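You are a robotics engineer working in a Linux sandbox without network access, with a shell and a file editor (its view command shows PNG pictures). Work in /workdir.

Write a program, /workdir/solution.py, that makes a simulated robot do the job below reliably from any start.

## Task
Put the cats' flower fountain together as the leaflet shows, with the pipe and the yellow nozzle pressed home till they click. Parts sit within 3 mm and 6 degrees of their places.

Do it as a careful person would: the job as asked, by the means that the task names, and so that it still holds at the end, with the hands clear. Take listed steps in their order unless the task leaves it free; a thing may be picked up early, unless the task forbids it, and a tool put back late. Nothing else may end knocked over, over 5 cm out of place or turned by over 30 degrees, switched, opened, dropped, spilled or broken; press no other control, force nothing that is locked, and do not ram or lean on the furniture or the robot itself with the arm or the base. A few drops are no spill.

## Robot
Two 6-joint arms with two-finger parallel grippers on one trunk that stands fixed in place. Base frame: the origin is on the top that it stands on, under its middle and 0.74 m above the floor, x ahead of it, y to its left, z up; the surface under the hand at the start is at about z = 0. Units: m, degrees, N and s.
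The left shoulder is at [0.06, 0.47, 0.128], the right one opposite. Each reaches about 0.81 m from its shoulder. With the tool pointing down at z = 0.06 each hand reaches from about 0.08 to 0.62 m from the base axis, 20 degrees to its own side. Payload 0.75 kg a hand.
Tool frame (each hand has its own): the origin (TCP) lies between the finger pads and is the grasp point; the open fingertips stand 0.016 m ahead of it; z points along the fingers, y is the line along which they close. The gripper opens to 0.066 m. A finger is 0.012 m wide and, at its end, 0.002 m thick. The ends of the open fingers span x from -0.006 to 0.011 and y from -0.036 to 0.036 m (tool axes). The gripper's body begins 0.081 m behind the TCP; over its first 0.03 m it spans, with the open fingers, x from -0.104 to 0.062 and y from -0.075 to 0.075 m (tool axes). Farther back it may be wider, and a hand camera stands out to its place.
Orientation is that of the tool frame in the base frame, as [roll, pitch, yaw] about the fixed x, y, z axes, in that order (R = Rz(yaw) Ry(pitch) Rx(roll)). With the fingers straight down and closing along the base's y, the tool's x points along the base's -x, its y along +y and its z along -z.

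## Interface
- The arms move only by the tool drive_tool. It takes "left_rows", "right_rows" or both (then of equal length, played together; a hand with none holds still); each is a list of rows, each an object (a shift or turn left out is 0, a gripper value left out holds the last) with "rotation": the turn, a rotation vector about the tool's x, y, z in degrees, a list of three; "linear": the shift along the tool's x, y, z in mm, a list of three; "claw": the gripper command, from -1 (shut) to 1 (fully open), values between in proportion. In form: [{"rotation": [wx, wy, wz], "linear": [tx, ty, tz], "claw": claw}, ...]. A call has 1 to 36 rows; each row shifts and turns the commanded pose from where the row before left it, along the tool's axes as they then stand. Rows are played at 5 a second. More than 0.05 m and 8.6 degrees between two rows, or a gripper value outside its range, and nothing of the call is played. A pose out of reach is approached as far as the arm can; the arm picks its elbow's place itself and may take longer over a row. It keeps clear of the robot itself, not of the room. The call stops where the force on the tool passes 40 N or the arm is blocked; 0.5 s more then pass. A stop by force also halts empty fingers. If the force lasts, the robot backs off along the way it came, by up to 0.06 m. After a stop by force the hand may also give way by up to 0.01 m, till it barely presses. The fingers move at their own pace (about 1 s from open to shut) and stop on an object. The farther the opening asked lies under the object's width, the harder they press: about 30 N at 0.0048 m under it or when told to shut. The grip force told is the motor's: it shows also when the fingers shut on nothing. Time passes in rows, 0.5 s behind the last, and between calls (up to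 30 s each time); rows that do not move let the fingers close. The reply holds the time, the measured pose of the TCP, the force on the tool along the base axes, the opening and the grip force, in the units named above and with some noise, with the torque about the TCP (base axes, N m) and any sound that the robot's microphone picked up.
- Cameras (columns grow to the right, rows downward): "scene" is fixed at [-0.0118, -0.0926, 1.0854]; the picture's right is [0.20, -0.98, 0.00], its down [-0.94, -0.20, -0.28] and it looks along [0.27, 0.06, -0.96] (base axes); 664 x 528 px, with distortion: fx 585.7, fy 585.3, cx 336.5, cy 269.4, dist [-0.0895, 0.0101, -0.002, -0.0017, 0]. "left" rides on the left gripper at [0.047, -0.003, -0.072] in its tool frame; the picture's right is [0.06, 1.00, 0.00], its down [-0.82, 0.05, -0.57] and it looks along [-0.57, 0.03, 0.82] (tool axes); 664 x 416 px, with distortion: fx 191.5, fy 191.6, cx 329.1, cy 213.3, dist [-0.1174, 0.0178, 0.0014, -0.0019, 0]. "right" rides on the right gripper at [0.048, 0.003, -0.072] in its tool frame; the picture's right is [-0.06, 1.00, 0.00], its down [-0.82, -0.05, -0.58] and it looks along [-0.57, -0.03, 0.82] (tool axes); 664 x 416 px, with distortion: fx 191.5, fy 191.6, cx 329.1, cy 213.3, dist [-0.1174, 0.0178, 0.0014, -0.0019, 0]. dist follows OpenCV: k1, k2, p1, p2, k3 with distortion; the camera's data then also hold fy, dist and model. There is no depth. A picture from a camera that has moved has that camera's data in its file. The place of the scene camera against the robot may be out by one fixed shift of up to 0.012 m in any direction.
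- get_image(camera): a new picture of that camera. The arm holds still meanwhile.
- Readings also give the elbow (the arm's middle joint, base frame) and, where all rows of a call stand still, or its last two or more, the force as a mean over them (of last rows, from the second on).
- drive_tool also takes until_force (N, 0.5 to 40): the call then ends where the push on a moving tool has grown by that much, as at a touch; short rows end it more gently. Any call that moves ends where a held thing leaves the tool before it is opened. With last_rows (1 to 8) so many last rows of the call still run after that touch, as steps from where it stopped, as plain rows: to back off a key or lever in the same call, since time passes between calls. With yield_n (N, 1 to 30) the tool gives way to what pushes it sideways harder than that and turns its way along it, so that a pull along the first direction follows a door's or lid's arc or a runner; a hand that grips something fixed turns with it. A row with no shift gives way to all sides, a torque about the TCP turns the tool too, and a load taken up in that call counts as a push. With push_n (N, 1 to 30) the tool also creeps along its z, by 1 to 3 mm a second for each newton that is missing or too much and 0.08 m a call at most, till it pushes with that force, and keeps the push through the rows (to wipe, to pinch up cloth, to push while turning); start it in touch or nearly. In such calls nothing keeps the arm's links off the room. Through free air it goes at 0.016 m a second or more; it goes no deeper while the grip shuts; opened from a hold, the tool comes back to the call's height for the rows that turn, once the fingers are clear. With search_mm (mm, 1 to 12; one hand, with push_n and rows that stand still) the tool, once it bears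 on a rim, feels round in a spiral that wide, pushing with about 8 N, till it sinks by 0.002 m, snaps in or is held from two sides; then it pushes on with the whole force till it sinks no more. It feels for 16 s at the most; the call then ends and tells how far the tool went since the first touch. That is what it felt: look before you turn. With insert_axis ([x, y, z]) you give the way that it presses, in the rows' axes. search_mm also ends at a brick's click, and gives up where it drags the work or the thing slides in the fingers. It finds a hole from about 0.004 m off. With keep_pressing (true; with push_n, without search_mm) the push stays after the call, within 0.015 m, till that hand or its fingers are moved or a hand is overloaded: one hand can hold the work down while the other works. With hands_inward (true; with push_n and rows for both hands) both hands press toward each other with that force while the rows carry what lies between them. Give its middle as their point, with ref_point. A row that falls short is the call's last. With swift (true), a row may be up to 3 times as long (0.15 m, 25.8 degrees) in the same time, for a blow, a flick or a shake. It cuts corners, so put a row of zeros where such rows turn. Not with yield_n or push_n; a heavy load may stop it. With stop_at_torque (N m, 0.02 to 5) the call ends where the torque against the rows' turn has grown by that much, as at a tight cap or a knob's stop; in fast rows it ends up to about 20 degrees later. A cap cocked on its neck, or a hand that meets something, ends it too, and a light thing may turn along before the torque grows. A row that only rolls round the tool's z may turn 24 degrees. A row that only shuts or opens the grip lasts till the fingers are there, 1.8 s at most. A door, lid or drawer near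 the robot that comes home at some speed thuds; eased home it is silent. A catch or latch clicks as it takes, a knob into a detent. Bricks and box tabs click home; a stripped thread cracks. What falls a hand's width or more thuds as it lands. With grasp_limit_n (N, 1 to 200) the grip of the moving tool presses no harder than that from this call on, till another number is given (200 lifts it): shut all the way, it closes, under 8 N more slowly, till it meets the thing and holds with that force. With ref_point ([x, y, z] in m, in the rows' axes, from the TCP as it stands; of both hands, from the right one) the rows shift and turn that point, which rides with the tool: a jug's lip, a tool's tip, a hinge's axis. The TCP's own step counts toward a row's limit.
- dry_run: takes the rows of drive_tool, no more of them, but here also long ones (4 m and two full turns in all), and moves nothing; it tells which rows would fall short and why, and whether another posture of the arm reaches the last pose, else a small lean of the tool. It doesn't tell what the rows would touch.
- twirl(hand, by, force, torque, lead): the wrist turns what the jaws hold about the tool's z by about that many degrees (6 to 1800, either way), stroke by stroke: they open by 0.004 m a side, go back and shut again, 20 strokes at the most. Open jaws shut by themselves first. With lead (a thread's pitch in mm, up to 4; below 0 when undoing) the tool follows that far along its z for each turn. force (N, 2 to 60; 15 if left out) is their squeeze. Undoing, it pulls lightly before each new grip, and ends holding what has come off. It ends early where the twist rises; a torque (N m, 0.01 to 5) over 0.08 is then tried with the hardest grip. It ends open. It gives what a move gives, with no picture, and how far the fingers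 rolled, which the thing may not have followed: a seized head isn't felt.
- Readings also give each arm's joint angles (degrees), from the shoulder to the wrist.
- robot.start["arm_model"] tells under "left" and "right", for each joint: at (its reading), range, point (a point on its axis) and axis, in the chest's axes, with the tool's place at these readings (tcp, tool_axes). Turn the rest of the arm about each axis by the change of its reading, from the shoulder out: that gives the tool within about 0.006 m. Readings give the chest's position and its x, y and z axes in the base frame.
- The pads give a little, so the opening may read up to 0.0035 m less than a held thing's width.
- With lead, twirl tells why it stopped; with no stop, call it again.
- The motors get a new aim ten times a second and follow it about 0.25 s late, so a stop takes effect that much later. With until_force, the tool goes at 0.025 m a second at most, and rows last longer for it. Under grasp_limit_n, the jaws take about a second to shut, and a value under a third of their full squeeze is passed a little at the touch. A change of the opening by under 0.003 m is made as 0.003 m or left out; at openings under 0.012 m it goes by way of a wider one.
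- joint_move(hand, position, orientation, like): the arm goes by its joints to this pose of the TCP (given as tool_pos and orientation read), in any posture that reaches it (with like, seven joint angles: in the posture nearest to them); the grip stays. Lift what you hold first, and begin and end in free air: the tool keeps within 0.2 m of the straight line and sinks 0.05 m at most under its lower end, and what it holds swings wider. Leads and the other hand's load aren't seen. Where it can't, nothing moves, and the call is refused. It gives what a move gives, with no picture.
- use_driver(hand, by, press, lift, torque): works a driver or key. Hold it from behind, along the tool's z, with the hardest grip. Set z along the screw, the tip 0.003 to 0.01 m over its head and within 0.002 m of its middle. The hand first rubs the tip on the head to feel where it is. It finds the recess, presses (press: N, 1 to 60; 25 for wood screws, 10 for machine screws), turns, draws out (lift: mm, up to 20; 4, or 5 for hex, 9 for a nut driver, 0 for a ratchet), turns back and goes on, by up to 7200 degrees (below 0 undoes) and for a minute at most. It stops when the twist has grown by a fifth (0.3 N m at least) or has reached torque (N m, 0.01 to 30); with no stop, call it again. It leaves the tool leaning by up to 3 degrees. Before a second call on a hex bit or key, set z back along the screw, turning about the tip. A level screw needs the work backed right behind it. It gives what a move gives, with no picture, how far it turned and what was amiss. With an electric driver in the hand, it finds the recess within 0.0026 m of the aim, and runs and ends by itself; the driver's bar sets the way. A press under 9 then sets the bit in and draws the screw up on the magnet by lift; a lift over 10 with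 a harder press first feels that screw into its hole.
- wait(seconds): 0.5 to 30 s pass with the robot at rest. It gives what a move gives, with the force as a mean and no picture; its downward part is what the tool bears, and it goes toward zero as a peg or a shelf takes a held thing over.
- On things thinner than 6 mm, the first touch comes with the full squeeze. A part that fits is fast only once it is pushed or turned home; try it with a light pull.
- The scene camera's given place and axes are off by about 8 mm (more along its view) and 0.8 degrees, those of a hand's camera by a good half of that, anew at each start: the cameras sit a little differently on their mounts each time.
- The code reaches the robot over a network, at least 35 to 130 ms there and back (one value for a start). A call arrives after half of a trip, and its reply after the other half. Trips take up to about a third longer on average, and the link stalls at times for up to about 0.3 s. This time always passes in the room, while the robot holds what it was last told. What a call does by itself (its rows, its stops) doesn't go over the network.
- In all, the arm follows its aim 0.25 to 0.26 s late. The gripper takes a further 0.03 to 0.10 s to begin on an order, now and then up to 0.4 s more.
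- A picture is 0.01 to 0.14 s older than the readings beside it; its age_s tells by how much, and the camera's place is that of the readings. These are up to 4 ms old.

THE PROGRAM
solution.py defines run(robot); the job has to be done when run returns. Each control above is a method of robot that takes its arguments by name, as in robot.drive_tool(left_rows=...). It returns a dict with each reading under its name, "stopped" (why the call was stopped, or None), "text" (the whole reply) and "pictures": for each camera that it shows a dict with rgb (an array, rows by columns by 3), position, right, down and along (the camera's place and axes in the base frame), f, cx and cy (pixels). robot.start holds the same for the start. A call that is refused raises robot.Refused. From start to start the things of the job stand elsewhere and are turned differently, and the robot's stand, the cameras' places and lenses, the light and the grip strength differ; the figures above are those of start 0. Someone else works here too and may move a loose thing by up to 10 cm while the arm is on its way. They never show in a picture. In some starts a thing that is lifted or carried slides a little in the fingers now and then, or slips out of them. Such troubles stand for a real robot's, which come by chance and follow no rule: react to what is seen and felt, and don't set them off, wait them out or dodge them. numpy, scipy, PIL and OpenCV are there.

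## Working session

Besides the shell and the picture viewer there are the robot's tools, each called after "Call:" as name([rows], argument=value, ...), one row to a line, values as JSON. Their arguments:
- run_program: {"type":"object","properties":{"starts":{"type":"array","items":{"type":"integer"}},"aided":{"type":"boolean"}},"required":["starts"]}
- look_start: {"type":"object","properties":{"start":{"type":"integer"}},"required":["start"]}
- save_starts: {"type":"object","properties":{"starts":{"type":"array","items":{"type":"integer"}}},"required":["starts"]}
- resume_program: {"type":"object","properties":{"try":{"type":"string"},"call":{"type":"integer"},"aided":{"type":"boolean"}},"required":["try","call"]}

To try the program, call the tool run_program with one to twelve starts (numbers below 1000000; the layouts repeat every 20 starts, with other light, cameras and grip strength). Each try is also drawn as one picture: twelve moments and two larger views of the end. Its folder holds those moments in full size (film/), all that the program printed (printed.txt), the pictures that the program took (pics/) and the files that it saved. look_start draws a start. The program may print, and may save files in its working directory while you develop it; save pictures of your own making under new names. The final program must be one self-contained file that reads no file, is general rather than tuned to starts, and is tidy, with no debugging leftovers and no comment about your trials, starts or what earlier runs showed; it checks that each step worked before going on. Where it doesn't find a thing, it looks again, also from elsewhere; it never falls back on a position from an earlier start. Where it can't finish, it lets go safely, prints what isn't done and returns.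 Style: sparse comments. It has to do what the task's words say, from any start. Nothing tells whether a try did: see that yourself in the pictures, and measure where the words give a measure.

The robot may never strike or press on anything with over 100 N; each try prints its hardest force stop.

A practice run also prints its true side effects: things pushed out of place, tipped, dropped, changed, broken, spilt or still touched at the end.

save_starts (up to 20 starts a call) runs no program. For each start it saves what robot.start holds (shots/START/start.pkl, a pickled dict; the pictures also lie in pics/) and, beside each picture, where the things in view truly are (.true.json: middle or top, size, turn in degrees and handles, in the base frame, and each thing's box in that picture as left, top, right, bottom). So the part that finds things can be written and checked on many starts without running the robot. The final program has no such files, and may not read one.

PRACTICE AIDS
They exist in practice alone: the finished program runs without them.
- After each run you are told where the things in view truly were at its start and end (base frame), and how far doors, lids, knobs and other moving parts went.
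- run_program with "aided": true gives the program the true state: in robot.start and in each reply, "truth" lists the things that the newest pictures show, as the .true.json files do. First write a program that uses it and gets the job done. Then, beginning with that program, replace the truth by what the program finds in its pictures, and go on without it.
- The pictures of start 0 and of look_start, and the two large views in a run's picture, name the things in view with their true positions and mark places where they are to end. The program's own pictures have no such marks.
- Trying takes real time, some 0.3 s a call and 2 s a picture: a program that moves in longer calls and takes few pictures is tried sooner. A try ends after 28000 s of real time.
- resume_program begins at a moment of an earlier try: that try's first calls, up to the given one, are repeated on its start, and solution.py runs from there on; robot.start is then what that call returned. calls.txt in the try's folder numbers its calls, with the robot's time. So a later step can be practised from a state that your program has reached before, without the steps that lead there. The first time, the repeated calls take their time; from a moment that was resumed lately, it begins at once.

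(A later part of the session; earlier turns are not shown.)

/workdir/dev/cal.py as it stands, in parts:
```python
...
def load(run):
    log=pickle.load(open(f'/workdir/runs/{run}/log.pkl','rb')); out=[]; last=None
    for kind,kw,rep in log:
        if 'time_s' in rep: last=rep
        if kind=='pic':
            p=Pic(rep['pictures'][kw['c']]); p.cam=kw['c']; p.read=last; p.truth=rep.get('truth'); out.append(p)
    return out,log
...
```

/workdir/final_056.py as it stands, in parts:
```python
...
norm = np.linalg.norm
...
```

```bash
cd /workdir
for s in 262 269; do echo "--- $s"; tac runs/055_start$s/trace.txt | sed '/== put nozzle/q' | tac | sed -n '/== insert/,$p' | grep -v "^left\|^right" | sed -E 's/ (bas|pum|spo|pip|hol|fil|cov|flo)[:!][0-9./*]+(\([^)]*\))?//g; s/ +/ /g' | grep "^#.* F \|noz[:!]\|^== " | cut -c1-84 | head -34; done
python3 - <<'P'
import pickle,numpy as np
L=pickle.load(open('/workdir/runs/055_start270/log.pkl','rb')); last=None
for i,(k,kw,r) in enumerate(L):
    if k!='get_image': continue
    for t in r.get('truth') or []:
        if t['name']=='fountain basin':
            c=np.array(t['centre'])*1000
            if last is not None and np.linalg.norm(c-last[1])>1.5: print('basin moved between',last[0],i+1,c-last[1])
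            last=(i+1,c)
P
grep -n "^== \(insert\|put\|press\)" runs/055_start270/trace.txt | grep call | cut -d: -f2 | tr '\n' ';'
```

```text
--- 262
== insert nozzle left [left,right] 0 call 490
#491 t822.0 l 5 [357.5 -38.9 155.9] F [-0.6 2.2 1.4] w21.1 
#492 t823.7 l 5 [357.5 -40.1 154.8] F [ 1.7 -2.0 3.9] w21.1 
#493 t825.7 l 7 [358.1 -41.6 153.0] F [ 2.7 -6.3 6.4] w21.1 
#494 t827.9 l 8 [358.5 -41.2 152.3] F [ 0.3 0.2 5.1] w21.1 
#495 t829.4 l 4 [356.4 -37.1 151.6] F [-2.5 3.9 3.9] w21.1 
#496 t830.8 l 4 [356.6 -38.0 151.4] F [-1.2 2.4 7.9] w21.1 
#497 t832.2 l 4 [357.1 -38.8 151.1] F [-3.2 4.3 10.0] w21.1 
#498 t833.6 l 4 [356.9 -39.2 150.2] F [-2.5 3.9 11.9] w21.1 
#499 t835.1 l 4 [357.1 -39.2 146.0] F [-1.8 0.6 15.0] w21.1 HEARD snap
#500 t836.5 l 4 [357.1 -38.9 146.3] F [-2.1 4.5 -3.6] w21.1 
#501 LEFT noz!0.89/23/0.5(-4.8 6.4 -0.2 y0.0 t1/0)
== insert -> True
== release left basin call 502
#503 t839.6 l 4 [357.1 -38.9 146.6] F [-1.2 2.4 -2.6] w21.1 
#504 t841.0 l 3 grip [356.9 -38.7 146.7] F [-3.3 4.4 -2.7] w35.1 
#505 t843.2 l 8 [355.4 -40.6 178.5] F [ 0.7 1.2 -4.2] w35.1 
#506 LEFT noz:0.83/45/0.5(-5.2 6.2 0.8 y0.0 t1/0)
#507 LEFT noz:0.81/46/0.6(-5.4 6.3 0.9 y0.0 t1/0)
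== seated nozzle [pic,pic] call 507
== seated -> True
== advance -> True
#508 t848.6 l 20 [ 285.8 428.1 242.7] F [ 0.2 -1.3 -3.5] w35.1 
#509 t852.6 r 17 [ 282.9 -445.5 238.4] F [-5.3 -0.7 -4.3] w40.9 
--- 269
== insert nozzle left [left,right] 0 call 495
#496 t841.0 l 5 [291.7 -43.9 154.7] F [ 5.1 -11.8 2.3] w21.2 
#497 t842.6 l 5 [291.8 -43.8 154.6] F [-1.6 -0.2 4.9] w21.2 
#498 t844.6 l 7 [292.7 -44.7 153.9] F [-0.6 -0.8 7.5] w21.2 
#499 t846.0 l 4 [291.2 -41.7 152.8] F [-1.3 3.0 5.2] w21.2 
#500 t847.4 l 4 [291.3 -42.2 152.5] F [-0.7 -0.5 10.8] w21.2 
#501 t848.8 l 4 [291.4 -42.4 151.9] F [ 0.0 -0.1 13.4] w21.2 
#502 t850.2 l 4 [291.8 -42.9 150.2] F [-0.8 3.4 12.9] w21.2 
#503 t851.6 l 4 [292.1 -43.4 148.2] F [-2.5 6.4 15.0] w21.2 
#504 t853.0 l 4 [292.6 -44.1 144.0] F [ 0.5 -0.3 19.6] w21.2 
#505 t854.4 l 4 [293.1 -45.2 143.8] F [ 1.2 -3.1 26.6] w21.2 
#506 t855.8 l 4 [293.1 -45.2 143.8] F [-2.5 2.6 22.8] w21.2 
#507 t857.2 l 4 [293.1 -45.2 143.7] F [ 0.1 0.8 26.6] w21.2 
#508 t858.6 l 4 [293.0 -45.0 143.7] F [-0.4 1.8 27.4] w21.2 
#509 t860.0 l 4 [292.9 -44.9 143.6] F [-1.5 0.1 29.4] w21.2 
#510 t861.5 l 4 [292.7 -44.4 143.5] F [-5.0 9.0 30.6] w21.2 
#511 t862.9 l 4 [292.7 -44.4 143.4] F [-1.6 4.4 37.4] w21.2 
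#512 t864.3 l 4 [293.3 -43.8 144.3] F [-3.6 6.2 -2.7] w21.2 
#513 LEFT noz:0.95/19/1.1(-20.2 -13.7 -0.5 y0.0 t2/5)
== insert -> True
== release left basin call 514
#515 t866.2 l 4 [293.2 -43.7 144.4] F [-3.4 6.3 -2.4] w21.2 
#516 t868.0 l 3 grip [293.3 -43.8 144.5] F [ 0.5 -1.1 1.5] w35.2 
#517 t870.5 l 8 [294.5 -43.5 172.3] F [ 0.8 -0.2 -6.1] w35.2 
#518 LEFT noz:0.96/46/1.7(-20.0 -14.7 -0.9 y0.0 t1/5)
#519 t872.0 l 3 [294.7 -44.2 181.3] F [ 0.5 0.1 -5.8] w35.2 
#520 LEFT noz:0.91/44/0.7(-20.0 -14.5 -0.7 y0.0 t2/5)
== seated nozzle [pic,pic] call 520
== seated -> False
== advance -> False
== advance nozzle call 520
== press_again nozzle call 520
== plan nozzle [271.7 -59.1 125.9]/38 call 520
#521 t879.1 r 18 [ 301.5 -423.8 239.5] F [-5.1 0.0 -5.5] w40.9 
basin moved between 287 294 [0. 4. 0.]
basin moved between 294 296 [0. 2. 0.]
basin moved between 296 304 [-1.  2.  0.]
== put pump left call 39;== insert pump left [left] 0 call 48;== insert pump left [left] 1 call 58;== put sponge left call 86;== insert sponge left [left] 0 call 94;== put pipe left call 123;== insert pipe left [left,right] 0 call 137;== put holder right call 177;== insert holder right [right,left] 0 call 190;== put filter right call 235;== insert filter right [right] 0 call 246;== put filter right call 271;== insert filter right [right] 0 call 281;== insert filter right [right] 1 call 289;== insert filter right [right] 2 call 301;== put cover left call 325;== insert cover left [left,right] 0 call 339;== put flower left call 379;== insert flower left [left,right] 0 call 393;== put nozzle left call 424;== insert nozzle left [left,right] 0 call 438;
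```

```bash
cd /workdir && cmp solution.py final_056.py && wc solution.py && awk 'length>130' solution.py | head && ls
```

```text
 1896 11194 92803 solution.py
dev
final_030.py
final_040.py
final_044.py
final_056.py
pics
runs
shots
solution.py
src
src_025
src_030
src_031
src_033
src_042
src_old
start0
```

Call:
run_program(starts=[330,331,332,333,334,335,336,337,338,339], aided=false)

```text
start 330: the program ran to its end; ended at 696 s after 444 calls; force stops 0; side effects: none; picture: runs/056_start330/film.png
truly, at the start (base frame, m): fountain basin middle [0.304, -0.022, 0.043], turned 84.0 degrees; fountain pump middle [0.27, 0.357, 0.026], turned -90.0 degrees; intake sponge middle [0.27, 0.29, 0.02], turned -90.0 degrees; filter holder middle [0.402, -0.316, 0.019], turned -86.0 degrees; carbon filter middle [0.265, -0.257, 0.017], turned 4.0 degrees; carbon filter middle [0.274, -0.392, 0.017], turned 4.0 degrees; fountain cover middle [0.403, 0.293, 0.019], turned -90.0 degrees; fountain flower middle [0.275, 0.163, 0.014], turned -90.0 degrees; riser pipe middle [0.27, 0.23, 0.054], turned -90.0 degrees; yellow nozzle middle [0.375, 0.153, 0.014], turned -90.0 degrees; flower fountain tray middle [0.355, 0.265, 0.013], turned -90.0 degrees; green shorts middle [0.365, 0.562, 0.036], its own corners (two of the hem, then the upper outer ends) [[0.404, 0.61, 0.005], [0.294, 0.59, 0.005], [0.277, 0.613, 0.03], [0.407, 0.653, 0.009]], the middle of its top edge [0.279, 0.57, 0.049], 19% lying open; clothes basket middle [0.355, 0.56, 0.043], turned -90.0 degrees; flower fountain leaflet middle [0.625, -0.04, 0.133], turned -90.0 degrees; flower fountain tray middle [0.357, -0.319, 0.008], turned -86.0 degrees
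truly, at the end (base frame, m): fountain basin middle [0.304, -0.022, 0.043], turned 84.0 degrees; carbon filter middle [0.299, -0.077, 0.07], turned 84.0 degrees; carbon filter middle [0.311, 0.035, 0.07], turned 84.0 degrees; fountain cover middle [0.304, -0.021, 0.093], turned -96.0 degrees; fountain flower middle [0.303, -0.021, 0.116], turned -40.0 degrees; yellow nozzle middle [0.304, -0.022, 0.135], turned -37.0 degrees; green shorts middle [0.365, 0.562, 0.036], its own corners (two of the hem, then the upper outer ends) [[0.404, 0.61, 0.005], [0.294, 0.59, 0.005], [0.277, 0.613, 0.03], [0.407, 0.653, 0.009]], the middle of its top edge [0.279, 0.57, 0.049], 19% lying open; clothes basket middle [0.355, 0.56, 0.043], turned -90.0 degrees; flower fountain tray middle [0.357, -0.319, 0.008], turned -86.0 degrees; flower fountain tray middle [0.355, 0.265, 0.013], turned -90.0 degrees
The fountain is put together.

start 331: the program ran to its end; ended at 845 s after 499 calls; force stops 0; side effects: none; picture: runs/056_start331/film.png
truly, at the start (base frame, m): fountain basin middle [0.378, -0.119, 0.043], turned 95.0 degrees; fountain pump middle [0.247, 0.298, 0.026], turned -85.0 degrees; intake sponge middle [0.253, 0.231, 0.02], turned -85.0 degrees; filter holder middle [0.397, -0.393, 0.019], turned -90.0 degrees; carbon filter middle [0.264, -0.325, 0.017], turned 0.0 degrees; carbon filter middle [0.264, -0.461, 0.017], turned 0.0 degrees; fountain cover middle [0.385, 0.247, 0.019], turned -85.0 degrees; fountain flower middle [0.27, 0.105, 0.014], turned -85.0 degrees; riser pipe middle [0.259, 0.172, 0.054], turned -85.0 degrees; yellow nozzle middle [0.371, 0.105, 0.014], turned -85.0 degrees; flower fountain tray middle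 [0.34, 0.215, 0.013], turned -85.0 degrees; flower fountain leaflet middle [0.614, -0.14, 0.133], turned -90.0 degrees; flower fountain tray middle [0.352, -0.393, 0.008], turned -90.0 degrees; green shorts middle [0.365, 0.512, 0.036], its own corners (two of the hem, then the upper outer ends) [[0.404, 0.56, 0.005], [0.294, 0.54, 0.005], [0.277, 0.563, 0.03], [0.407, 0.603, 0.009]], the middle of its top edge [0.279, 0.52, 0.049], 19% lying open
truly, at the end (base frame, m): fountain basin middle [0.378, -0.119, 0.043], turned 95.0 degrees; carbon filter middle [0.384, -0.174, 0.07], turned 96.0 degrees; carbon filter middle [0.372, -0.063, 0.07], turned 96.0 degrees; fountain cover middle [0.379, -0.119, 0.093], turned -85.0 degrees; fountain flower middle [0.379, -0.12, 0.116], turned -144.0 degrees; yellow nozzle middle [0.378, -0.12, 0.135], turned -26.0 degrees; green shorts middle [0.365, 0.512, 0.036], its own corners (two of the hem, then the upper outer ends) [[0.404, 0.56, 0.005], [0.294, 0.54, 0.005], [0.277, 0.563, 0.03], [0.407, 0.603, 0.009]], the middle of its top edge [0.279, 0.52, 0.049], 19% lying open; clothes basket middle [0.355, 0.51, 0.043], turned -90.0 degrees; flower fountain tray middle [0.352, -0.393, 0.008], turned -90.0 degrees; flower fountain tray middle [0.34, 0.215, 0.013], turned -85.0 degrees
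Trouble with the pump: the pump is not where it was.
The fountain is put together.

start 332: the program ran to its end; ended at 751 s after 471 calls; force stops 0; side effects: none; picture: runs/056_start332/film.png
truly, at the start (base frame, m): fountain basin middle [0.284, -0.047, 0.043], turned -112.0 degrees; fountain pump middle [0.271, 0.337, 0.026], turned -89.0 degrees; intake sponge middle [0.272, 0.27, 0.02], turned -89.0 degrees; filter holder middle [0.395, -0.357, 0.019], turned -91.0 degrees; carbon filter middle [0.263, -0.287, 0.017], turned -1.0 degrees; carbon filter middle [0.261, -0.423, 0.017], turned -1.0 degrees; fountain cover middle [0.405, 0.276, 0.019], turned -89.0 degrees; fountain flower middle [0.28, 0.143, 0.014], turned -89.0 degrees; riser pipe middle [0.273, 0.21, 0.054], turned -89.0 degrees; yellow nozzle middle [0.38, 0.135, 0.014], turned -89.0 degrees; flower fountain tray middle [0.358, 0.247, 0.013], turned -89.0 degrees; flower fountain leaflet middle [0.625, -0.017, 0.133], turned -90.0 degrees; flower fountain tray middle [0.35, -0.356, 0.008], turned -91.0 degrees; green shorts middle [0.365, 0.562, 0.036], its own corners (two of the hem, then the upper outer ends) [[0.404, 0.61, 0.005], [0.294, 0.59, 0.005], [0.277, 0.613, 0.03], [0.407, 0.653, 0.009]], the middle of its top edge [0.279, 0.57, 0.049], 19% lying open; clothes basket middle [0.355, 0.56, 0.043], turned -90.0 degrees
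truly, at the end (base frame, m): fountain basin middle [0.284, -0.047, 0.043], turned -112.0 degrees; carbon filter middle [0.264, -0.098, 0.07], turned 68.0 degrees; carbon filter middle [0.305, 0.006, 0.07], turned 68.0 degrees; fountain cover middle [0.284, -0.047, 0.093], turned -112.0 degrees; fountain flower middle [0.284, -0.047, 0.116], turned -51.0 degrees; yellow nozzle middle [0.284, -0.047, 0.135], turned -28.0 degrees; green shorts middle [0.365, 0.562, 0.036], its own corners (two of the hem, then the upper outer ends) [[0.404, 0.61, 0.005], [0.294, 0.59, 0.005], [0.277, 0.613, 0.03], [0.407, 0.653, 0.009]], the middle of its top edge [0.279, 0.57, 0.049], 19% lying open; flower fountain tray middle [0.35, -0.356, 0.008], turned -91.0 degrees; clothes basket middle [0.355, 0.56, 0.043], turned -90.0 degrees; flower fountain tray middle [0.358, 0.247, 0.013], turned -89.0 degrees
Trouble with the sponge: the sponge is not where it was.
The fountain is put together.

start 333: the program ran to its end; ended at 797 s after 485 calls; force stops 0; side effects: none; picture: runs/056_start333/film.png
truly, at the start (base frame, m): fountain basin middle [0.346, -0.062, 0.043], turned 172.0 degrees; fountain pump middle [0.265, 0.303, 0.026], turned -92.0 degrees; intake sponge middle [0.263, 0.237, 0.02], turned -92.0 degrees; filter holder middle [0.395, -0.39, 0.019], turned -94.0 degrees; carbon filter middle [0.267, -0.313, 0.017], turned -4.0 degrees; carbon filter middle [0.258, -0.448, 0.017], turned -4.0 degrees; fountain cover middle [0.396, 0.234, 0.019], turned -92.0 degrees; fountain flower middle [0.262, 0.109, 0.014], turned -92.0 degrees; riser pipe middle [0.26, 0.177, 0.054], turned -92.0 degrees; yellow nozzle middle [0.362, 0.095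, 0.014], turned -92.0 degrees; flower fountain tray middle [0.346, 0.208, 0.013], turned -92.0 degrees; green shorts middle [0.365, 0.512, 0.036], its own corners (two of the hem, then the upper outer ends) [[0.404, 0.56, 0.005], [0.294, 0.54, 0.005], [0.277, 0.563, 0.03], [0.407, 0.603, 0.009]], the middle of its top edge [0.279, 0.52, 0.049], 19% lying open; clothes basket middle [0.355, 0.51, 0.043], turned -90.0 degrees; flower fountain leaflet middle [0.628, -0.084, 0.133], turned -90.0 degrees; flower fountain tray middle [0.35, -0.387, 0.008], turned -94.0 degrees
truly, at the end (base frame, m): fountain basin middle [0.346, -0.062, 0.043], turned 172.0 degrees; filter holder middle [0.346, -0.061, 0.068], turned -8.0 degrees; carbon filter middle [0.29, -0.053, 0.07], turned -8.0 degrees; fountain cover middle [0.346, -0.062, 0.093], turned -8.0 degrees; fountain flower middle [0.346, -0.062, 0.116], turned -8.0 degrees; yellow nozzle middle [0.346, -0.062, 0.135], turned -58.0 degrees; green shorts middle [0.365, 0.512, 0.036], its own corners (two of the hem, then the upper outer ends) [[0.404, 0.56, 0.005], [0.294, 0.54, 0.005], [0.277, 0.563, 0.03], [0.407, 0.603, 0.009]], the middle of its top edge [0.279, 0.52, 0.049], 19% lying open; clothes basket middle [0.355, 0.51, 0.043], turned -90.0 degrees; flower fountain tray middle [0.35, -0.387, 0.008], turned -94.0 degrees; flower fountain tray middle [0.346, 0.208, 0.013], turned -92.0 degrees
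The fountain is put together.

start 334: the program ran to its end; ended at 908 s after 529 calls; force stops 0; side effects: none; picture: runs/056_start334/film.png
truly, at the start (base frame, m): fountain basin middle [0.4, -0.072, 0.043], turned -179.0 degrees; fountain pump middle [0.247, 0.338, 0.026], turned -87.0 degrees; intake sponge middle [0.251, 0.271, 0.02], turned -87.0 degrees; filter holder middle [0.396, -0.354, 0.019], turned -97.0 degrees; carbon filter middle [0.272, -0.27, 0.017], turned -7.0 degrees; carbon filter middle [0.255, -0.405, 0.017], turned -7.0 degrees; fountain cover middle [0.383, 0.281, 0.019], turned -87.0 degrees; fountain flower middle [0.262, 0.144, 0.014], turned -87.0 degrees; riser pipe middle [0.254, 0.211, 0.054], turned -87.0 degrees; yellow nozzle middle [0.363, 0.139, 0.014], turned -87.0 degrees; flower fountain tray middle [0.337, 0.25, 0.013], turned -87.0 degrees; flower fountain tray middle [0.351, -0.348, 0.008], turned -97.0 degrees; flower fountain leaflet middle [0.625, -0.04, 0.133], turned -90.0 degrees; green shorts middle [0.365, 0.562, 0.036], its own corners (two of the hem, then the upper outer ends) [[0.404, 0.61, 0.005], [0.294, 0.59, 0.005], [0.277, 0.613, 0.03], [0.407, 0.653, 0.009]], the middle of its top edge [0.279, 0.57, 0.049], 19% lying open; clothes basket middle [0.355, 0.56, 0.043], turned -90.0 degrees
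truly, at the end (base frame, m): fountain basin middle [0.4, -0.073, 0.043], turned -179.0 degrees; filter holder middle [0.4, -0.073, 0.068], turned 1.0 degrees; carbon filter middle [0.343, -0.074, 0.07], turned 1.0 degrees; fountain cover middle [0.4, -0.072, 0.093], turned -179.0 degrees; fountain flower middle [0.4, -0.073, 0.116], turned -179.0 degrees; yellow nozzle middle [0.4, -0.073, 0.135], turned -22.0 degrees; green shorts middle [0.365, 0.562, 0.036], its own corners (two of the hem, then the upper outer ends) [[0.404, 0.61, 0.005], [0.294, 0.59, 0.005], [0.277, 0.613, 0.03], [0.407, 0.653, 0.009]], the middle of its top edge [0.279, 0.57, 0.049], 19% lying open; clothes basket middle [0.355, 0.56, 0.043], turned -90.0 degrees; flower fountain tray middle [0.351, -0.348, 0.008], turned -97.0 degrees; flower fountain tray middle [0.337, 0.25, 0.013], turned -87.0 degrees
The fountain is put together.

start 335: the program ran to its end; ended at 824 s after 514 calls; force stops 0; side effects: none; picture: runs/056_start335/film.png
truly, at the start (base frame, m): fountain basin middle [0.37, -0.1, 0.043], turned 3.0 degrees; fountain pump middle [0.262, 0.274, 0.026], turned -90.0 degrees; intake sponge middle [0.262, 0.207, 0.02], turned -90.0 degrees; filter holder middle [0.394, -0.381, 0.019], turned -91.0 degrees; carbon filter middle [0.263, -0.31, 0.017], turned -1.0 degrees; carbon filter middle [0.26, -0.446, 0.017], turned -1.0 degrees; fountain cover middle [0.395, 0.21, 0.019], turned -90.0 degrees; fountain flower middle [0.267, 0.08, 0.014], turned -90.0 degrees; riser pipe middle [0.262, 0.147, 0.054], turned -90.0 degrees; yellow nozzle middle [0.367, 0.07, 0.014], turned -90.0 degrees; flower fountain tray middle [0.347, 0.182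, 0.013], turned -90.0 degrees; green shorts middle [0.365, 0.462, 0.036], its own corners (two of the hem, then the upper outer ends) [[0.404, 0.51, 0.005], [0.294, 0.49, 0.005], [0.277, 0.513, 0.03], [0.407, 0.553, 0.009]], the middle of its top edge [0.279, 0.47, 0.049], 19% lying open; clothes basket middle [0.355, 0.46, 0.043], turned -90.0 degrees; flower fountain leaflet middle [0.619, -0.168, 0.133], turned -91.0 degrees; flower fountain tray middle [0.349, -0.38, 0.008], turned -91.0 degrees
truly, at the end (base frame, m): fountain basin middle [0.37, -0.1, 0.043], turned 3.0 degrees; filter holder middle [0.37, -0.099, 0.068], turned 3.0 degrees; carbon filter middle [0.314, -0.102, 0.07], turned 3.0 degrees; fountain cover middle [0.37, -0.099, 0.093], turned -177.0 degrees; fountain flower middle [0.37, -0.1, 0.116], turned -117.0 degrees; yellow nozzle middle [0.37, -0.1, 0.135], turned -49.0 degrees; green shorts middle [0.365, 0.462, 0.036], its own corners (two of the hem, then the upper outer ends) [[0.404, 0.51, 0.005], [0.294, 0.49, 0.005], [0.277, 0.513, 0.03], [0.407, 0.553, 0.009]], the middle of its top edge [0.279, 0.47, 0.049], 19% lying open; clothes basket middle [0.355, 0.46, 0.043], turned -90.0 degrees; flower fountain tray middle [0.349, -0.38, 0.008], turned -91.0 degrees; flower fountain tray middle [0.347, 0.182, 0.013], turned -90.0 degrees
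The fountain is put together.

start 336: the program ran to its end; ended at 825 s after 488 calls; force stops 0; side effects: none; picture: runs/056_start336/film.png
truly, at the start (base frame, m): fountain basin middle [0.339, -0.035, 0.043], turned -170.0 degrees; fountain pump middle [0.268, 0.366, 0.026], turned -88.0 degrees; intake sponge middle [0.27, 0.299, 0.02], turned -88.0 degrees; filter holder middle [0.402, -0.3, 0.019], turned -91.0 degrees; carbon filter middle [0.27, -0.23, 0.017], turned -1.0 degrees; carbon filter middle [0.268, -0.366, 0.017], turned -1.0 degrees; fountain cover middle [0.403, 0.308, 0.019], turned -88.0 degrees; fountain flower middle [0.28, 0.173, 0.014], turned -88.0 degrees; riser pipe middle [0.272, 0.24, 0.054], turned -88.0 degrees; yellow nozzle middle [0.38, 0.167, 0.014], turned -88.0 degrees; flower fountain tray middle [0.356, 0.278, 0.013], turned -88.0 degrees; green shorts middle [0.365, 0.562, 0.036], its own corners (two of the hem, then the upper outer ends) [[0.404, 0.61, 0.005], [0.294, 0.59, 0.005], [0.277, 0.613, 0.03], [0.407, 0.653, 0.009]], the middle of its top edge [0.279, 0.57, 0.049], 19% lying open; flower fountain leaflet middle [0.625, -0.04, 0.133], turned -90.0 degrees; clothes basket middle [0.355, 0.56, 0.043], turned -90.0 degrees; flower fountain tray middle [0.357, -0.299, 0.008], turned -91.0 degrees
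truly, at the end (base frame, m): fountain basin middle [0.339, -0.035, 0.043], turned -170.0 degrees; filter holder middle [0.34, -0.035, 0.068], turned 9.0 degrees; carbon filter middle [0.285, -0.044, 0.07], turned 9.0 degrees; fountain cover middle [0.34, -0.035, 0.093], turned -171.0 degrees; fountain flower middle [0.339, -0.035, 0.116], turned -52.0 degrees; yellow nozzle middle [0.339, -0.035, 0.135], turned -27.0 degrees; green shorts middle [0.365, 0.562, 0.036], its own corners (two of the hem, then the upper outer ends) [[0.404, 0.61, 0.005], [0.294, 0.59, 0.005], [0.277, 0.613, 0.03], [0.407, 0.653, 0.009]], the middle of its top edge [0.279, 0.57, 0.049], 19% lying open; clothes basket middle [0.355, 0.56, 0.043], turned -90.0 degrees; flower fountain tray middle [0.357, -0.299, 0.008], turned -91.0 degrees; flower fountain tray middle [0.356, 0.278, 0.013], turned -88.0 degrees
The fountain is put together.

start 337: the program ran to its end; ended at 808 s after 482 calls; force stops 0; side effects: none; picture: runs/056_start337/film.png
truly, at the start (base frame, m): fountain basin middle [0.403, -0.041, 0.043], turned 172.0 degrees; fountain pump middle [0.27, 0.307, 0.026], turned -90.0 degrees; intake sponge middle [0.27, 0.24, 0.02], turned -90.0 degrees; filter holder middle [0.392, -0.326, 0.019], turned -87.0 degrees; carbon filter middle [0.255, -0.266, 0.017], turned 3.0 degrees; carbon filter middle [0.263, -0.401, 0.017], turned 3.0 degrees; fountain cover middle [0.403, 0.243, 0.019], turned -90.0 degrees; fountain flower middle [0.275, 0.113, 0.014], turned -90.0 degrees; riser pipe middle [0.27, 0.18, 0.054], turned -90.0 degrees; yellow nozzle middle [0.375, 0.103, 0.014], turned -90.0 degrees; flower fountain tray middle [0.355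, 0.215, 0.013], turned -90.0 degrees; flower fountain leaflet middle [0.625, -0.09, 0.133], turned -90.0 degrees; flower fountain tray middle [0.347, -0.328, 0.008], turned -87.0 degrees; green shorts middle [0.364, 0.512, 0.036], its own corners (two of the hem, then the upper outer ends) [[0.404, 0.56, 0.005], [0.294, 0.541, 0.005], [0.277, 0.563, 0.03], [0.407, 0.603, 0.009]], the middle of its top edge [0.279, 0.52, 0.049], 19% lying open; clothes basket middle [0.355, 0.51, 0.043], turned -90.0 degrees
truly, at the end (base frame, m): fountain basin middle [0.403, -0.041, 0.043], turned 172.0 degrees; filter holder middle [0.403, -0.041, 0.068], turned -8.0 degrees; carbon filter middle [0.348, -0.034, 0.07], turned 172.0 degrees; fountain cover middle [0.403, -0.041, 0.093], turned -8.0 degrees; fountain flower middle [0.403, -0.042, 0.116], turned -9.0 degrees; yellow nozzle middle [0.403, -0.042, 0.135], turned -50.0 degrees; green shorts middle [0.364, 0.512, 0.036], its own corners (two of the hem, then the upper outer ends) [[0.404, 0.56, 0.005], [0.294, 0.541, 0.005], [0.277, 0.563, 0.03], [0.407, 0.603, 0.009]], the middle of its top edge [0.279, 0.52, 0.049], 19% lying open; clothes basket middle [0.355, 0.51, 0.043], turned -90.0 degrees; flower fountain tray middle [0.347, -0.328, 0.008], turned -87.0 degrees; flower fountain tray middle [0.355, 0.215, 0.013], turned -90.0 degrees
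The fountain is put together.

start 338: the program ran to its end; ended at 821 s after 486 calls; force stops 0; side effects: none; picture: runs/056_start338/film.png
truly, at the start (base frame, m): fountain basin middle [0.367, -0.108, 0.043], turned -20.0 degrees; fountain pump middle [0.272, 0.282, 0.026], turned -92.0 degrees; intake sponge middle [0.269, 0.215, 0.02], turned -92.0 degrees; filter holder middle [0.391, -0.432, 0.019], turned -82.0 degrees; carbon filter middle [0.249, -0.383, 0.017], turned 8.0 degrees; carbon filter middle [0.268, -0.517, 0.017], turned 8.0 degrees; fountain cover middle [0.402, 0.213, 0.019], turned -92.0 degrees; fountain flower middle [0.268, 0.088, 0.014], turned -92.0 degrees; riser pipe middle [0.266, 0.155, 0.054], turned -92.0 degrees; yellow nozzle middle [0.368, 0.074, 0.014], turned -92.0 degrees; flower fountain tray middle [0.353, 0.187, 0.013], turned -92.0 degrees; flower fountain leaflet middle [0.625, -0.09, 0.133], turned -90.0 degrees; flower fountain tray middle [0.346, -0.438, 0.008], turned -82.0 degrees; green shorts middle [0.365, 0.512, 0.036], its own corners (two of the hem, then the upper outer ends) [[0.404, 0.56, 0.005], [0.294, 0.54, 0.005], [0.277, 0.563, 0.03], [0.407, 0.603, 0.009]], the middle of its top edge [0.279, 0.52, 0.049], 19% lying open; clothes basket middle [0.355, 0.51, 0.043], turned -90.0 degrees
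truly, at the end (base frame, m): fountain basin middle [0.367, -0.108, 0.043], turned -20.0 degrees; filter holder middle [0.368, -0.107, 0.068], turned -20.0 degrees; carbon filter middle [0.315, -0.088, 0.07], turned 160.0 degrees; fountain cover middle [0.367, -0.108, 0.093], turned 160.0 degrees; fountain flower middle [0.367, -0.108, 0.116], turned -140.0 degrees; yellow nozzle middle [0.368, -0.108, 0.135], turned -40.0 degrees; green shorts middle [0.365, 0.512, 0.036], its own corners (two of the hem, then the upper outer ends) [[0.404, 0.56, 0.005], [0.294, 0.54, 0.005], [0.277, 0.563, 0.03], [0.407, 0.603, 0.009]], the middle of its top edge [0.279, 0.52, 0.049], 19% lying open; clothes basket middle [0.355, 0.51, 0.043], turned -90.0 degrees; flower fountain tray middle [0.346, -0.438, 0.008], turned -82.0 degrees; flower fountain tray middle [0.353, 0.186, 0.013], turned -92.0 degrees
The fountain is put together.

start 339: the program ran to its end; ended at 720 s after 440 calls; force stops 0; side effects: none; picture: runs/056_start339/film.png
truly, at the start (base frame, m): fountain basin middle [0.3, -0.031, 0.043], turned 29.0 degrees; fountain pump middle [0.27, 0.357, 0.026], turned -90.0 degrees; intake sponge middle [0.27, 0.29, 0.02], turned -90.0 degrees; filter holder middle [0.4, -0.345, 0.019], turned -90.0 degrees; carbon filter middle [0.267, -0.277, 0.017], turned 0.0 degrees; carbon filter middle [0.267, -0.413, 0.017], turned 0.0 degrees; fountain cover middle [0.403, 0.293, 0.019], turned -90.0 degrees; fountain flower middle [0.275, 0.163, 0.014], turned -90.0 degrees; riser pipe middle [0.27, 0.23, 0.054], turned -90.0 degrees; yellow nozzle middle [0.375, 0.153, 0.014], turned -90.0 degrees; flower fountain tray middle [0.355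, 0.265, 0.013], turned -90.0 degrees; flower fountain leaflet middle [0.618, -0.072, 0.133], turned -91.0 degrees; flower fountain tray middle [0.355, -0.345, 0.008], turned -90.0 degrees; green shorts middle [0.365, 0.562, 0.036], its own corners (two of the hem, then the upper outer ends) [[0.404, 0.61, 0.005], [0.294, 0.59, 0.005], [0.277, 0.613, 0.03], [0.407, 0.653, 0.009]], the middle of its top edge [0.279, 0.57, 0.049], 19% lying open; clothes basket middle [0.355, 0.56, 0.043], turned -90.0 degrees
truly, at the end (base frame, m): fountain basin middle [0.3, -0.031, 0.043], turned 29.0 degrees; filter holder middle [0.3, -0.03, 0.068], turned 29.0 degrees; carbon filter middle [0.349, -0.002, 0.07], turned -151.0 degrees; carbon filter middle [0.251, -0.057, 0.07], turned 29.0 degrees; fountain cover middle [0.299, -0.03, 0.093], turned -151.0 degrees; fountain flower middle [0.299, -0.03, 0.116], turned -90.0 degrees; yellow nozzle middle [0.299, -0.03, 0.135], turned -26.0 degrees; green shorts middle [0.365, 0.562, 0.036], its own corners (two of the hem, then the upper outer ends) [[0.404, 0.61, 0.005], [0.294, 0.59, 0.005], [0.277, 0.613, 0.03], [0.407, 0.653, 0.009]], the middle of its top edge [0.279, 0.57, 0.049], 19% lying open; clothes basket middle [0.355, 0.56, 0.043], turned -90.0 degrees; flower fountain tray middle [0.355, -0.345, 0.008], turned -90.0 degrees; flower fountain tray middle [0.355, 0.265, 0.013], turned -90.0 degrees
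The fountain is put together.
```

```bash
cd /workdir && cat dev/probe.py && cat dev/hid.py && cp dev/probe.py solution.py
```

```text
def run(robot):
    print('TILT', [(t['name'].split()[-1], t['tilt']) for t in robot.get_image(camera='scene')['truth'] if t.get('tilt')])
# hid.py RUN start:x,y ... : last clear hand pictures of pump+sponge+pipe, and of both filters
import glob,json,os,sys,cv2,numpy as np
out=[[],[]]
for spec in sys.argv[2:]:
    n,xy=spec.split(':'); B=np.array([*map(float,xy.split(',')),40])/1000
    pics=sorted(glob.glob(f'/workdir/runs/{sys.argv[1]}_start{n}/pics/*.png'),key=lambda p:int(os.path.basename(p).split('_')[0]))
    rec=[]
    for p in pics:
        if 'scene' in p: continue
        c=json.load(open(p[:-4]+'.json')); d=B-c['position']; z=d@c['along']
        if z<.08 or np.linalg.norm(d)>.36: continue
        u,v=c['cx']+c['f']*(d@c['right'])/z,c['cy']+c['f']*(d@c['down'])/z
        if abs(u-332)>70 or not 40<v<260: continue
        r=int(c['f']*.115/z); im=cv2.getRectSubPix(cv2.imread(p),(2*r,2*r),(u,v)); im=cv2.resize(im,(300,300),interpolation=cv2.INTER_CUBIC)
        h=cv2.cvtColor(im,cv2.COLOR_BGR2HSV)[70:230,70:230].astype(int)
        orange=((h[...,0]<15)&(h[...,1]>140)&(h[...,2]>50)).sum(); green=((h[...,0]>30)&(h[...,0]<70)&(h[...,1]>80)).sum()
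        white=((h[...,1]<45)&(h[...,2]>170)).sum(); teal=((h[...,0]>78)&(h[...,0]<97)&(h[...,1]>70)).sum()
        cv2.putText(im,n+' '+os.path.basename(p)[:-4],(4,16),0,.5,(0,0,255),2); rec.append((im,orange,green,white,teal,-c['along'][2]))
    g=next(i for i,r in enumerate(rec) if r[2]>3000 and any(q[4]>150 and q[3]>1500 for q in rec[:i]))
    b=[i for i in range(g) if rec[i][4]>100 and rec[i][3]>1000]
    a=[i for i in range(b[-1]) if rec[i][1]>120]; print(n,len(rec),g,a[-4:],b[:1],b[-1:])
    out[0].append(rec[a[-1]][0]); out[1].append(rec[b[-1]][0])
ims=out[0]+out[1]; ims+=[ims[0]*0]*(-len(ims)%5)
cv2.imwrite('/tmp/a.png',np.vstack([np.hstack(ims[i:i+5]) for i in range(0,len(ims),5)]))
```

View /workdir/runs/056_start331/film.png

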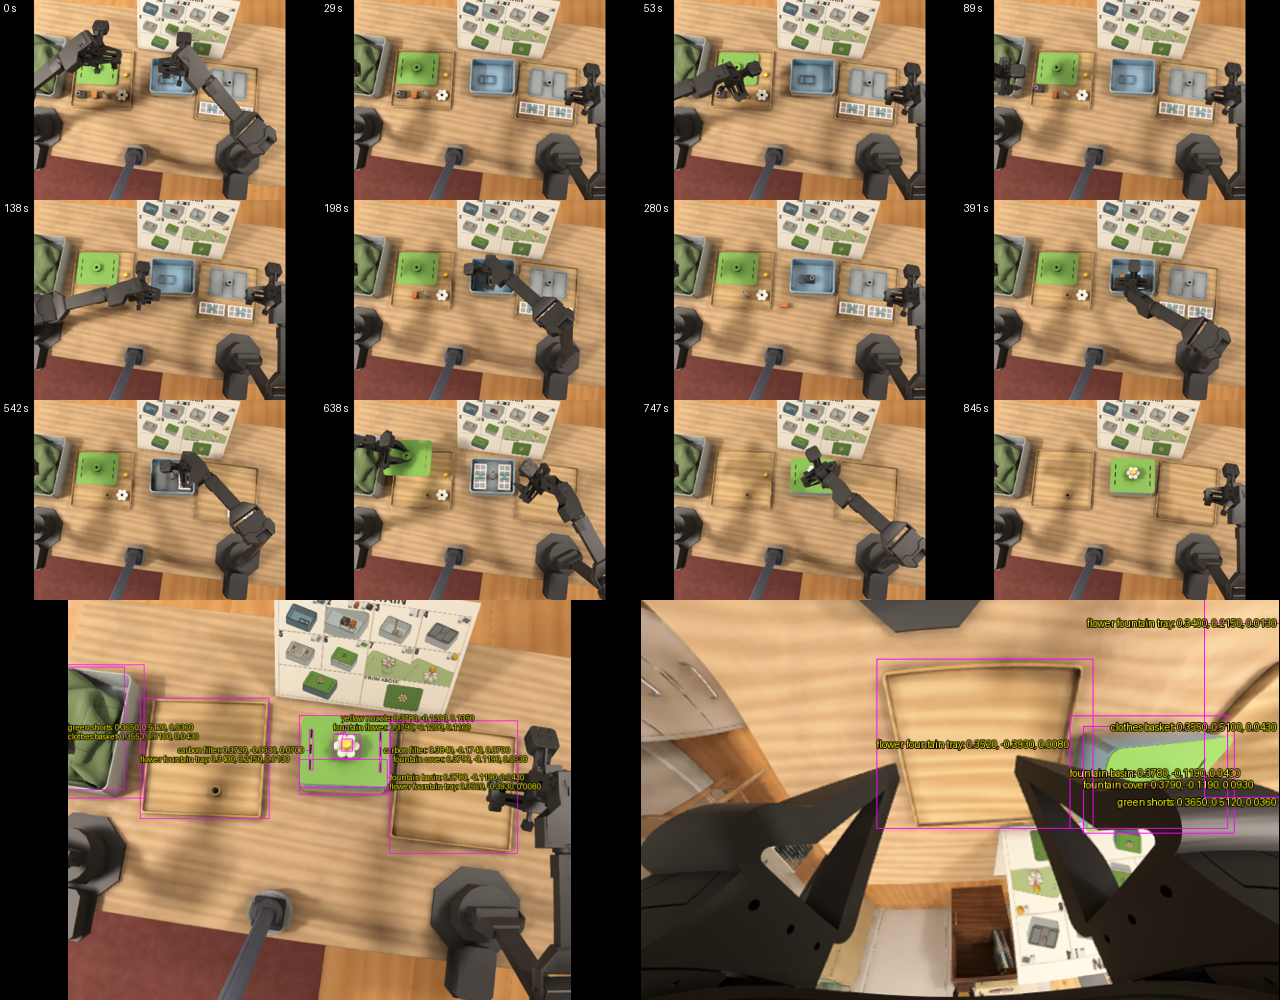

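Call:
resume_program(try="056_start330", call=444, aided=true)

```text
start 330: the program ran to its end; ended at 696 s after 1 calls; force stops 0; side effects: none; picture: runs/057_start330/film.png
truly, at the start (base frame, m): fountain basin middle [0.304, -0.022, 0.043], turned 84.0 degrees; fountain pump middle [0.27, 0.357, 0.026], turned -90.0 degrees; intake sponge middle [0.27, 0.29, 0.02], turned -90.0 degrees; filter holder middle [0.402, -0.316, 0.019], turned -86.0 degrees; carbon filter middle [0.265, -0.257, 0.017], turned 4.0 degrees; carbon filter middle [0.274, -0.392, 0.017], turned 4.0 degrees; fountain cover middle [0.403, 0.293, 0.019], turned -90.0 degrees; fountain flower middle [0.275, 0.163, 0.014], turned -90.0 degrees; riser pipe middle [0.27, 0.23, 0.054], turned -90.0 degrees; yellow nozzle middle [0.375, 0.153, 0.014], turned -90.0 degrees; flower fountain tray middle [0.355, 0.265, 0.013], turned -90.0 degrees; green shorts middle [0.365, 0.562, 0.036], its own corners (two of the hem, then the upper outer ends) [[0.404, 0.61, 0.005], [0.294, 0.59, 0.005], [0.277, 0.613, 0.03], [0.407, 0.653, 0.009]], the middle of its top edge [0.279, 0.57, 0.049], 19% lying open; clothes basket middle [0.355, 0.56, 0.043], turned -90.0 degrees; flower fountain leaflet middle [0.625, -0.04, 0.133], turned -90.0 degrees; flower fountain tray middle [0.357, -0.319, 0.008], turned -86.0 degrees
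truly, at the end (base frame, m): fountain basin middle [0.304, -0.022, 0.043], turned 84.0 degrees; fountain pump middle [0.305, -0.014, 0.027], turned 84.0 degrees; intake sponge middle [0.309, 0.024, 0.021], turned -96.0 degrees; filter holder middle [0.304, -0.022, 0.068], turned -96.0 degrees; carbon filter middle [0.299, -0.077, 0.07], turned 84.0 degrees; carbon filter middle [0.311, 0.035, 0.07], turned 84.0 degrees; fountain cover middle [0.304, -0.021, 0.093], turned -96.0 degrees; fountain flower middle [0.303, -0.021, 0.116], turned -40.0 degrees; riser pipe middle [0.304, -0.022, 0.085], turned -101.0 degrees; yellow nozzle middle [0.304, -0.022, 0.135], turned -37.0 degrees; green shorts middle [0.365, 0.562, 0.036], its own corners (two of the hem, then the upper outer ends) [[0.404, 0.61, 0.005], [0.294, 0.59, 0.005], [0.277, 0.613, 0.03], [0.407, 0.653, 0.009]], the middle of its top edge [0.279, 0.57, 0.049], 19% lying open; clothes basket middle [0.355, 0.56, 0.043], turned -90.0 degrees; flower fountain tray middle [0.357, -0.319, 0.008], turned -86.0 degrees; flower fountain tray middle [0.355, 0.265, 0.013], turned -90.0 degrees
TILT [('nozzle', 1)]
```

Call:
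resume_program(try="056_start331", call=499, aided=true)

```text
start 331: the program ran to its end; ended at 845 s after 1 calls; force stops 0; side effects: none; picture: runs/058_start331/film.png
truly, at the start (base frame, m): fountain basin middle [0.378, -0.119, 0.043], turned 95.0 degrees; fountain pump middle [0.247, 0.298, 0.026], turned -85.0 degrees; intake sponge middle [0.253, 0.231, 0.02], turned -85.0 degrees; filter holder middle [0.397, -0.393, 0.019], turned -90.0 degrees; carbon filter middle [0.264, -0.325, 0.017], turned 0.0 degrees; carbon filter middle [0.264, -0.461, 0.017], turned 0.0 degrees; fountain cover middle [0.385, 0.247, 0.019], turned -85.0 degrees; fountain flower middle [0.27, 0.105, 0.014], turned -85.0 degrees; riser pipe middle [0.259, 0.172, 0.054], turned -85.0 degrees; yellow nozzle middle [0.371, 0.105, 0.014], turned -85.0 degrees; flower fountain tray middle [0.34, 0.215, 0.013], turned -85.0 degrees; flower fountain leaflet middle [0.614, -0.14, 0.133], turned -90.0 degrees; flower fountain tray middle [0.352, -0.393, 0.008], turned -90.0 degrees; green shorts middle [0.365, 0.512, 0.036], its own corners (two of the hem, then the upper outer ends) [[0.404, 0.56, 0.005], [0.294, 0.54, 0.005], [0.277, 0.563, 0.03], [0.407, 0.603, 0.009]], the middle of its top edge [0.279, 0.52, 0.049], 19% lying open
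truly, at the end (base frame, m): fountain basin middle [0.378, -0.119, 0.043], turned 95.0 degrees; fountain pump middle [0.378, -0.112, 0.027], turned 95.0 degrees; intake sponge middle [0.374, -0.073, 0.021], turned 95.0 degrees; filter holder middle [0.379, -0.119, 0.068], turned -84.0 degrees; carbon filter middle [0.384, -0.174, 0.07], turned 96.0 degrees; carbon filter middle [0.372, -0.063, 0.07], turned 96.0 degrees; fountain cover middle [0.379, -0.119, 0.093], turned -85.0 degrees; fountain flower middle [0.379, -0.12, 0.116], turned -144.0 degrees; riser pipe middle [0.378, -0.12, 0.085], turned -152.0 degrees; yellow nozzle middle [0.378, -0.12, 0.135], turned -26.0 degrees; green shorts middle [0.365, 0.512, 0.036], its own corners (two of the hem, then the upper outer ends) [[0.404, 0.56, 0.005], [0.294, 0.54, 0.005], [0.277, 0.563, 0.03], [0.407, 0.603, 0.009]], the middle of its top edge [0.279, 0.52, 0.049], 19% lying open; clothes basket middle [0.355, 0.51, 0.043], turned -90.0 degrees; flower fountain tray middle [0.352, -0.393, 0.008], turned -90.0 degrees; flower fountain tray middle [0.34, 0.215, 0.013], turned -85.0 degrees
TILT [('nozzle', 1)]
```

Call:
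resume_program(try="056_start332", call=471, aided=true)

```text
start 332: the program ran to its end; ended at 751 s after 1 calls; force stops 0; side effects: none; picture: runs/059_start332/film.png
truly, at the start (base frame, m): fountain basin middle [0.284, -0.047, 0.043], turned -112.0 degrees; fountain pump middle [0.271, 0.337, 0.026], turned -89.0 degrees; intake sponge middle [0.272, 0.27, 0.02], turned -89.0 degrees; filter holder middle [0.395, -0.357, 0.019], turned -91.0 degrees; carbon filter middle [0.263, -0.287, 0.017], turned -1.0 degrees; carbon filter middle [0.261, -0.423, 0.017], turned -1.0 degrees; fountain cover middle [0.405, 0.276, 0.019], turned -89.0 degrees; fountain flower middle [0.28, 0.143, 0.014], turned -89.0 degrees; riser pipe middle [0.273, 0.21, 0.054], turned -89.0 degrees; yellow nozzle middle [0.38, 0.135, 0.014], turned -89.0 degrees; flower fountain tray middle [0.358, 0.247, 0.013], turned -89.0 degrees; flower fountain leaflet middle [0.625, -0.017, 0.133], turned -90.0 degrees; flower fountain tray middle [0.35, -0.356, 0.008], turned -91.0 degrees; green shorts middle [0.365, 0.562, 0.036], its own corners (two of the hem, then the upper outer ends) [[0.404, 0.61, 0.005], [0.294, 0.59, 0.005], [0.277, 0.613, 0.03], [0.407, 0.653, 0.009]], the middle of its top edge [0.279, 0.57, 0.049], 19% lying open; clothes basket middle [0.355, 0.56, 0.043], turned -90.0 degrees
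truly, at the end (base frame, m): fountain basin middle [0.284, -0.047, 0.043], turned -112.0 degrees; fountain pump middle [0.281, -0.054, 0.027], turned -112.0 degrees; intake sponge middle [0.268, -0.091, 0.021], turned 69.0 degrees; filter holder middle [0.284, -0.047, 0.068], turned -112.0 degrees; carbon filter middle [0.264, -0.098, 0.07], turned 68.0 degrees; carbon filter middle [0.305, 0.006, 0.07], turned 68.0 degrees; fountain cover middle [0.284, -0.047, 0.093], turned -112.0 degrees; fountain flower middle [0.284, -0.047, 0.116], turned -51.0 degrees; riser pipe middle [0.284, -0.047, 0.085], turned -99.0 degrees; yellow nozzle middle [0.284, -0.047, 0.135], turned -28.0 degrees; green shorts middle [0.365, 0.562, 0.036], its own corners (two of the hem, then the upper outer ends) [[0.404, 0.61, 0.005], [0.294, 0.59, 0.005], [0.277, 0.613, 0.03], [0.407, 0.653, 0.009]], the middle of its top edge [0.279, 0.57, 0.049], 19% lying open; flower fountain tray middle [0.35, -0.356, 0.008], turned -91.0 degrees; clothes basket middle [0.355, 0.56, 0.043], turned -90.0 degrees; flower fountain tray middle [0.358, 0.247, 0.013], turned -89.0 degrees
TILT [('nozzle', 1)]
```

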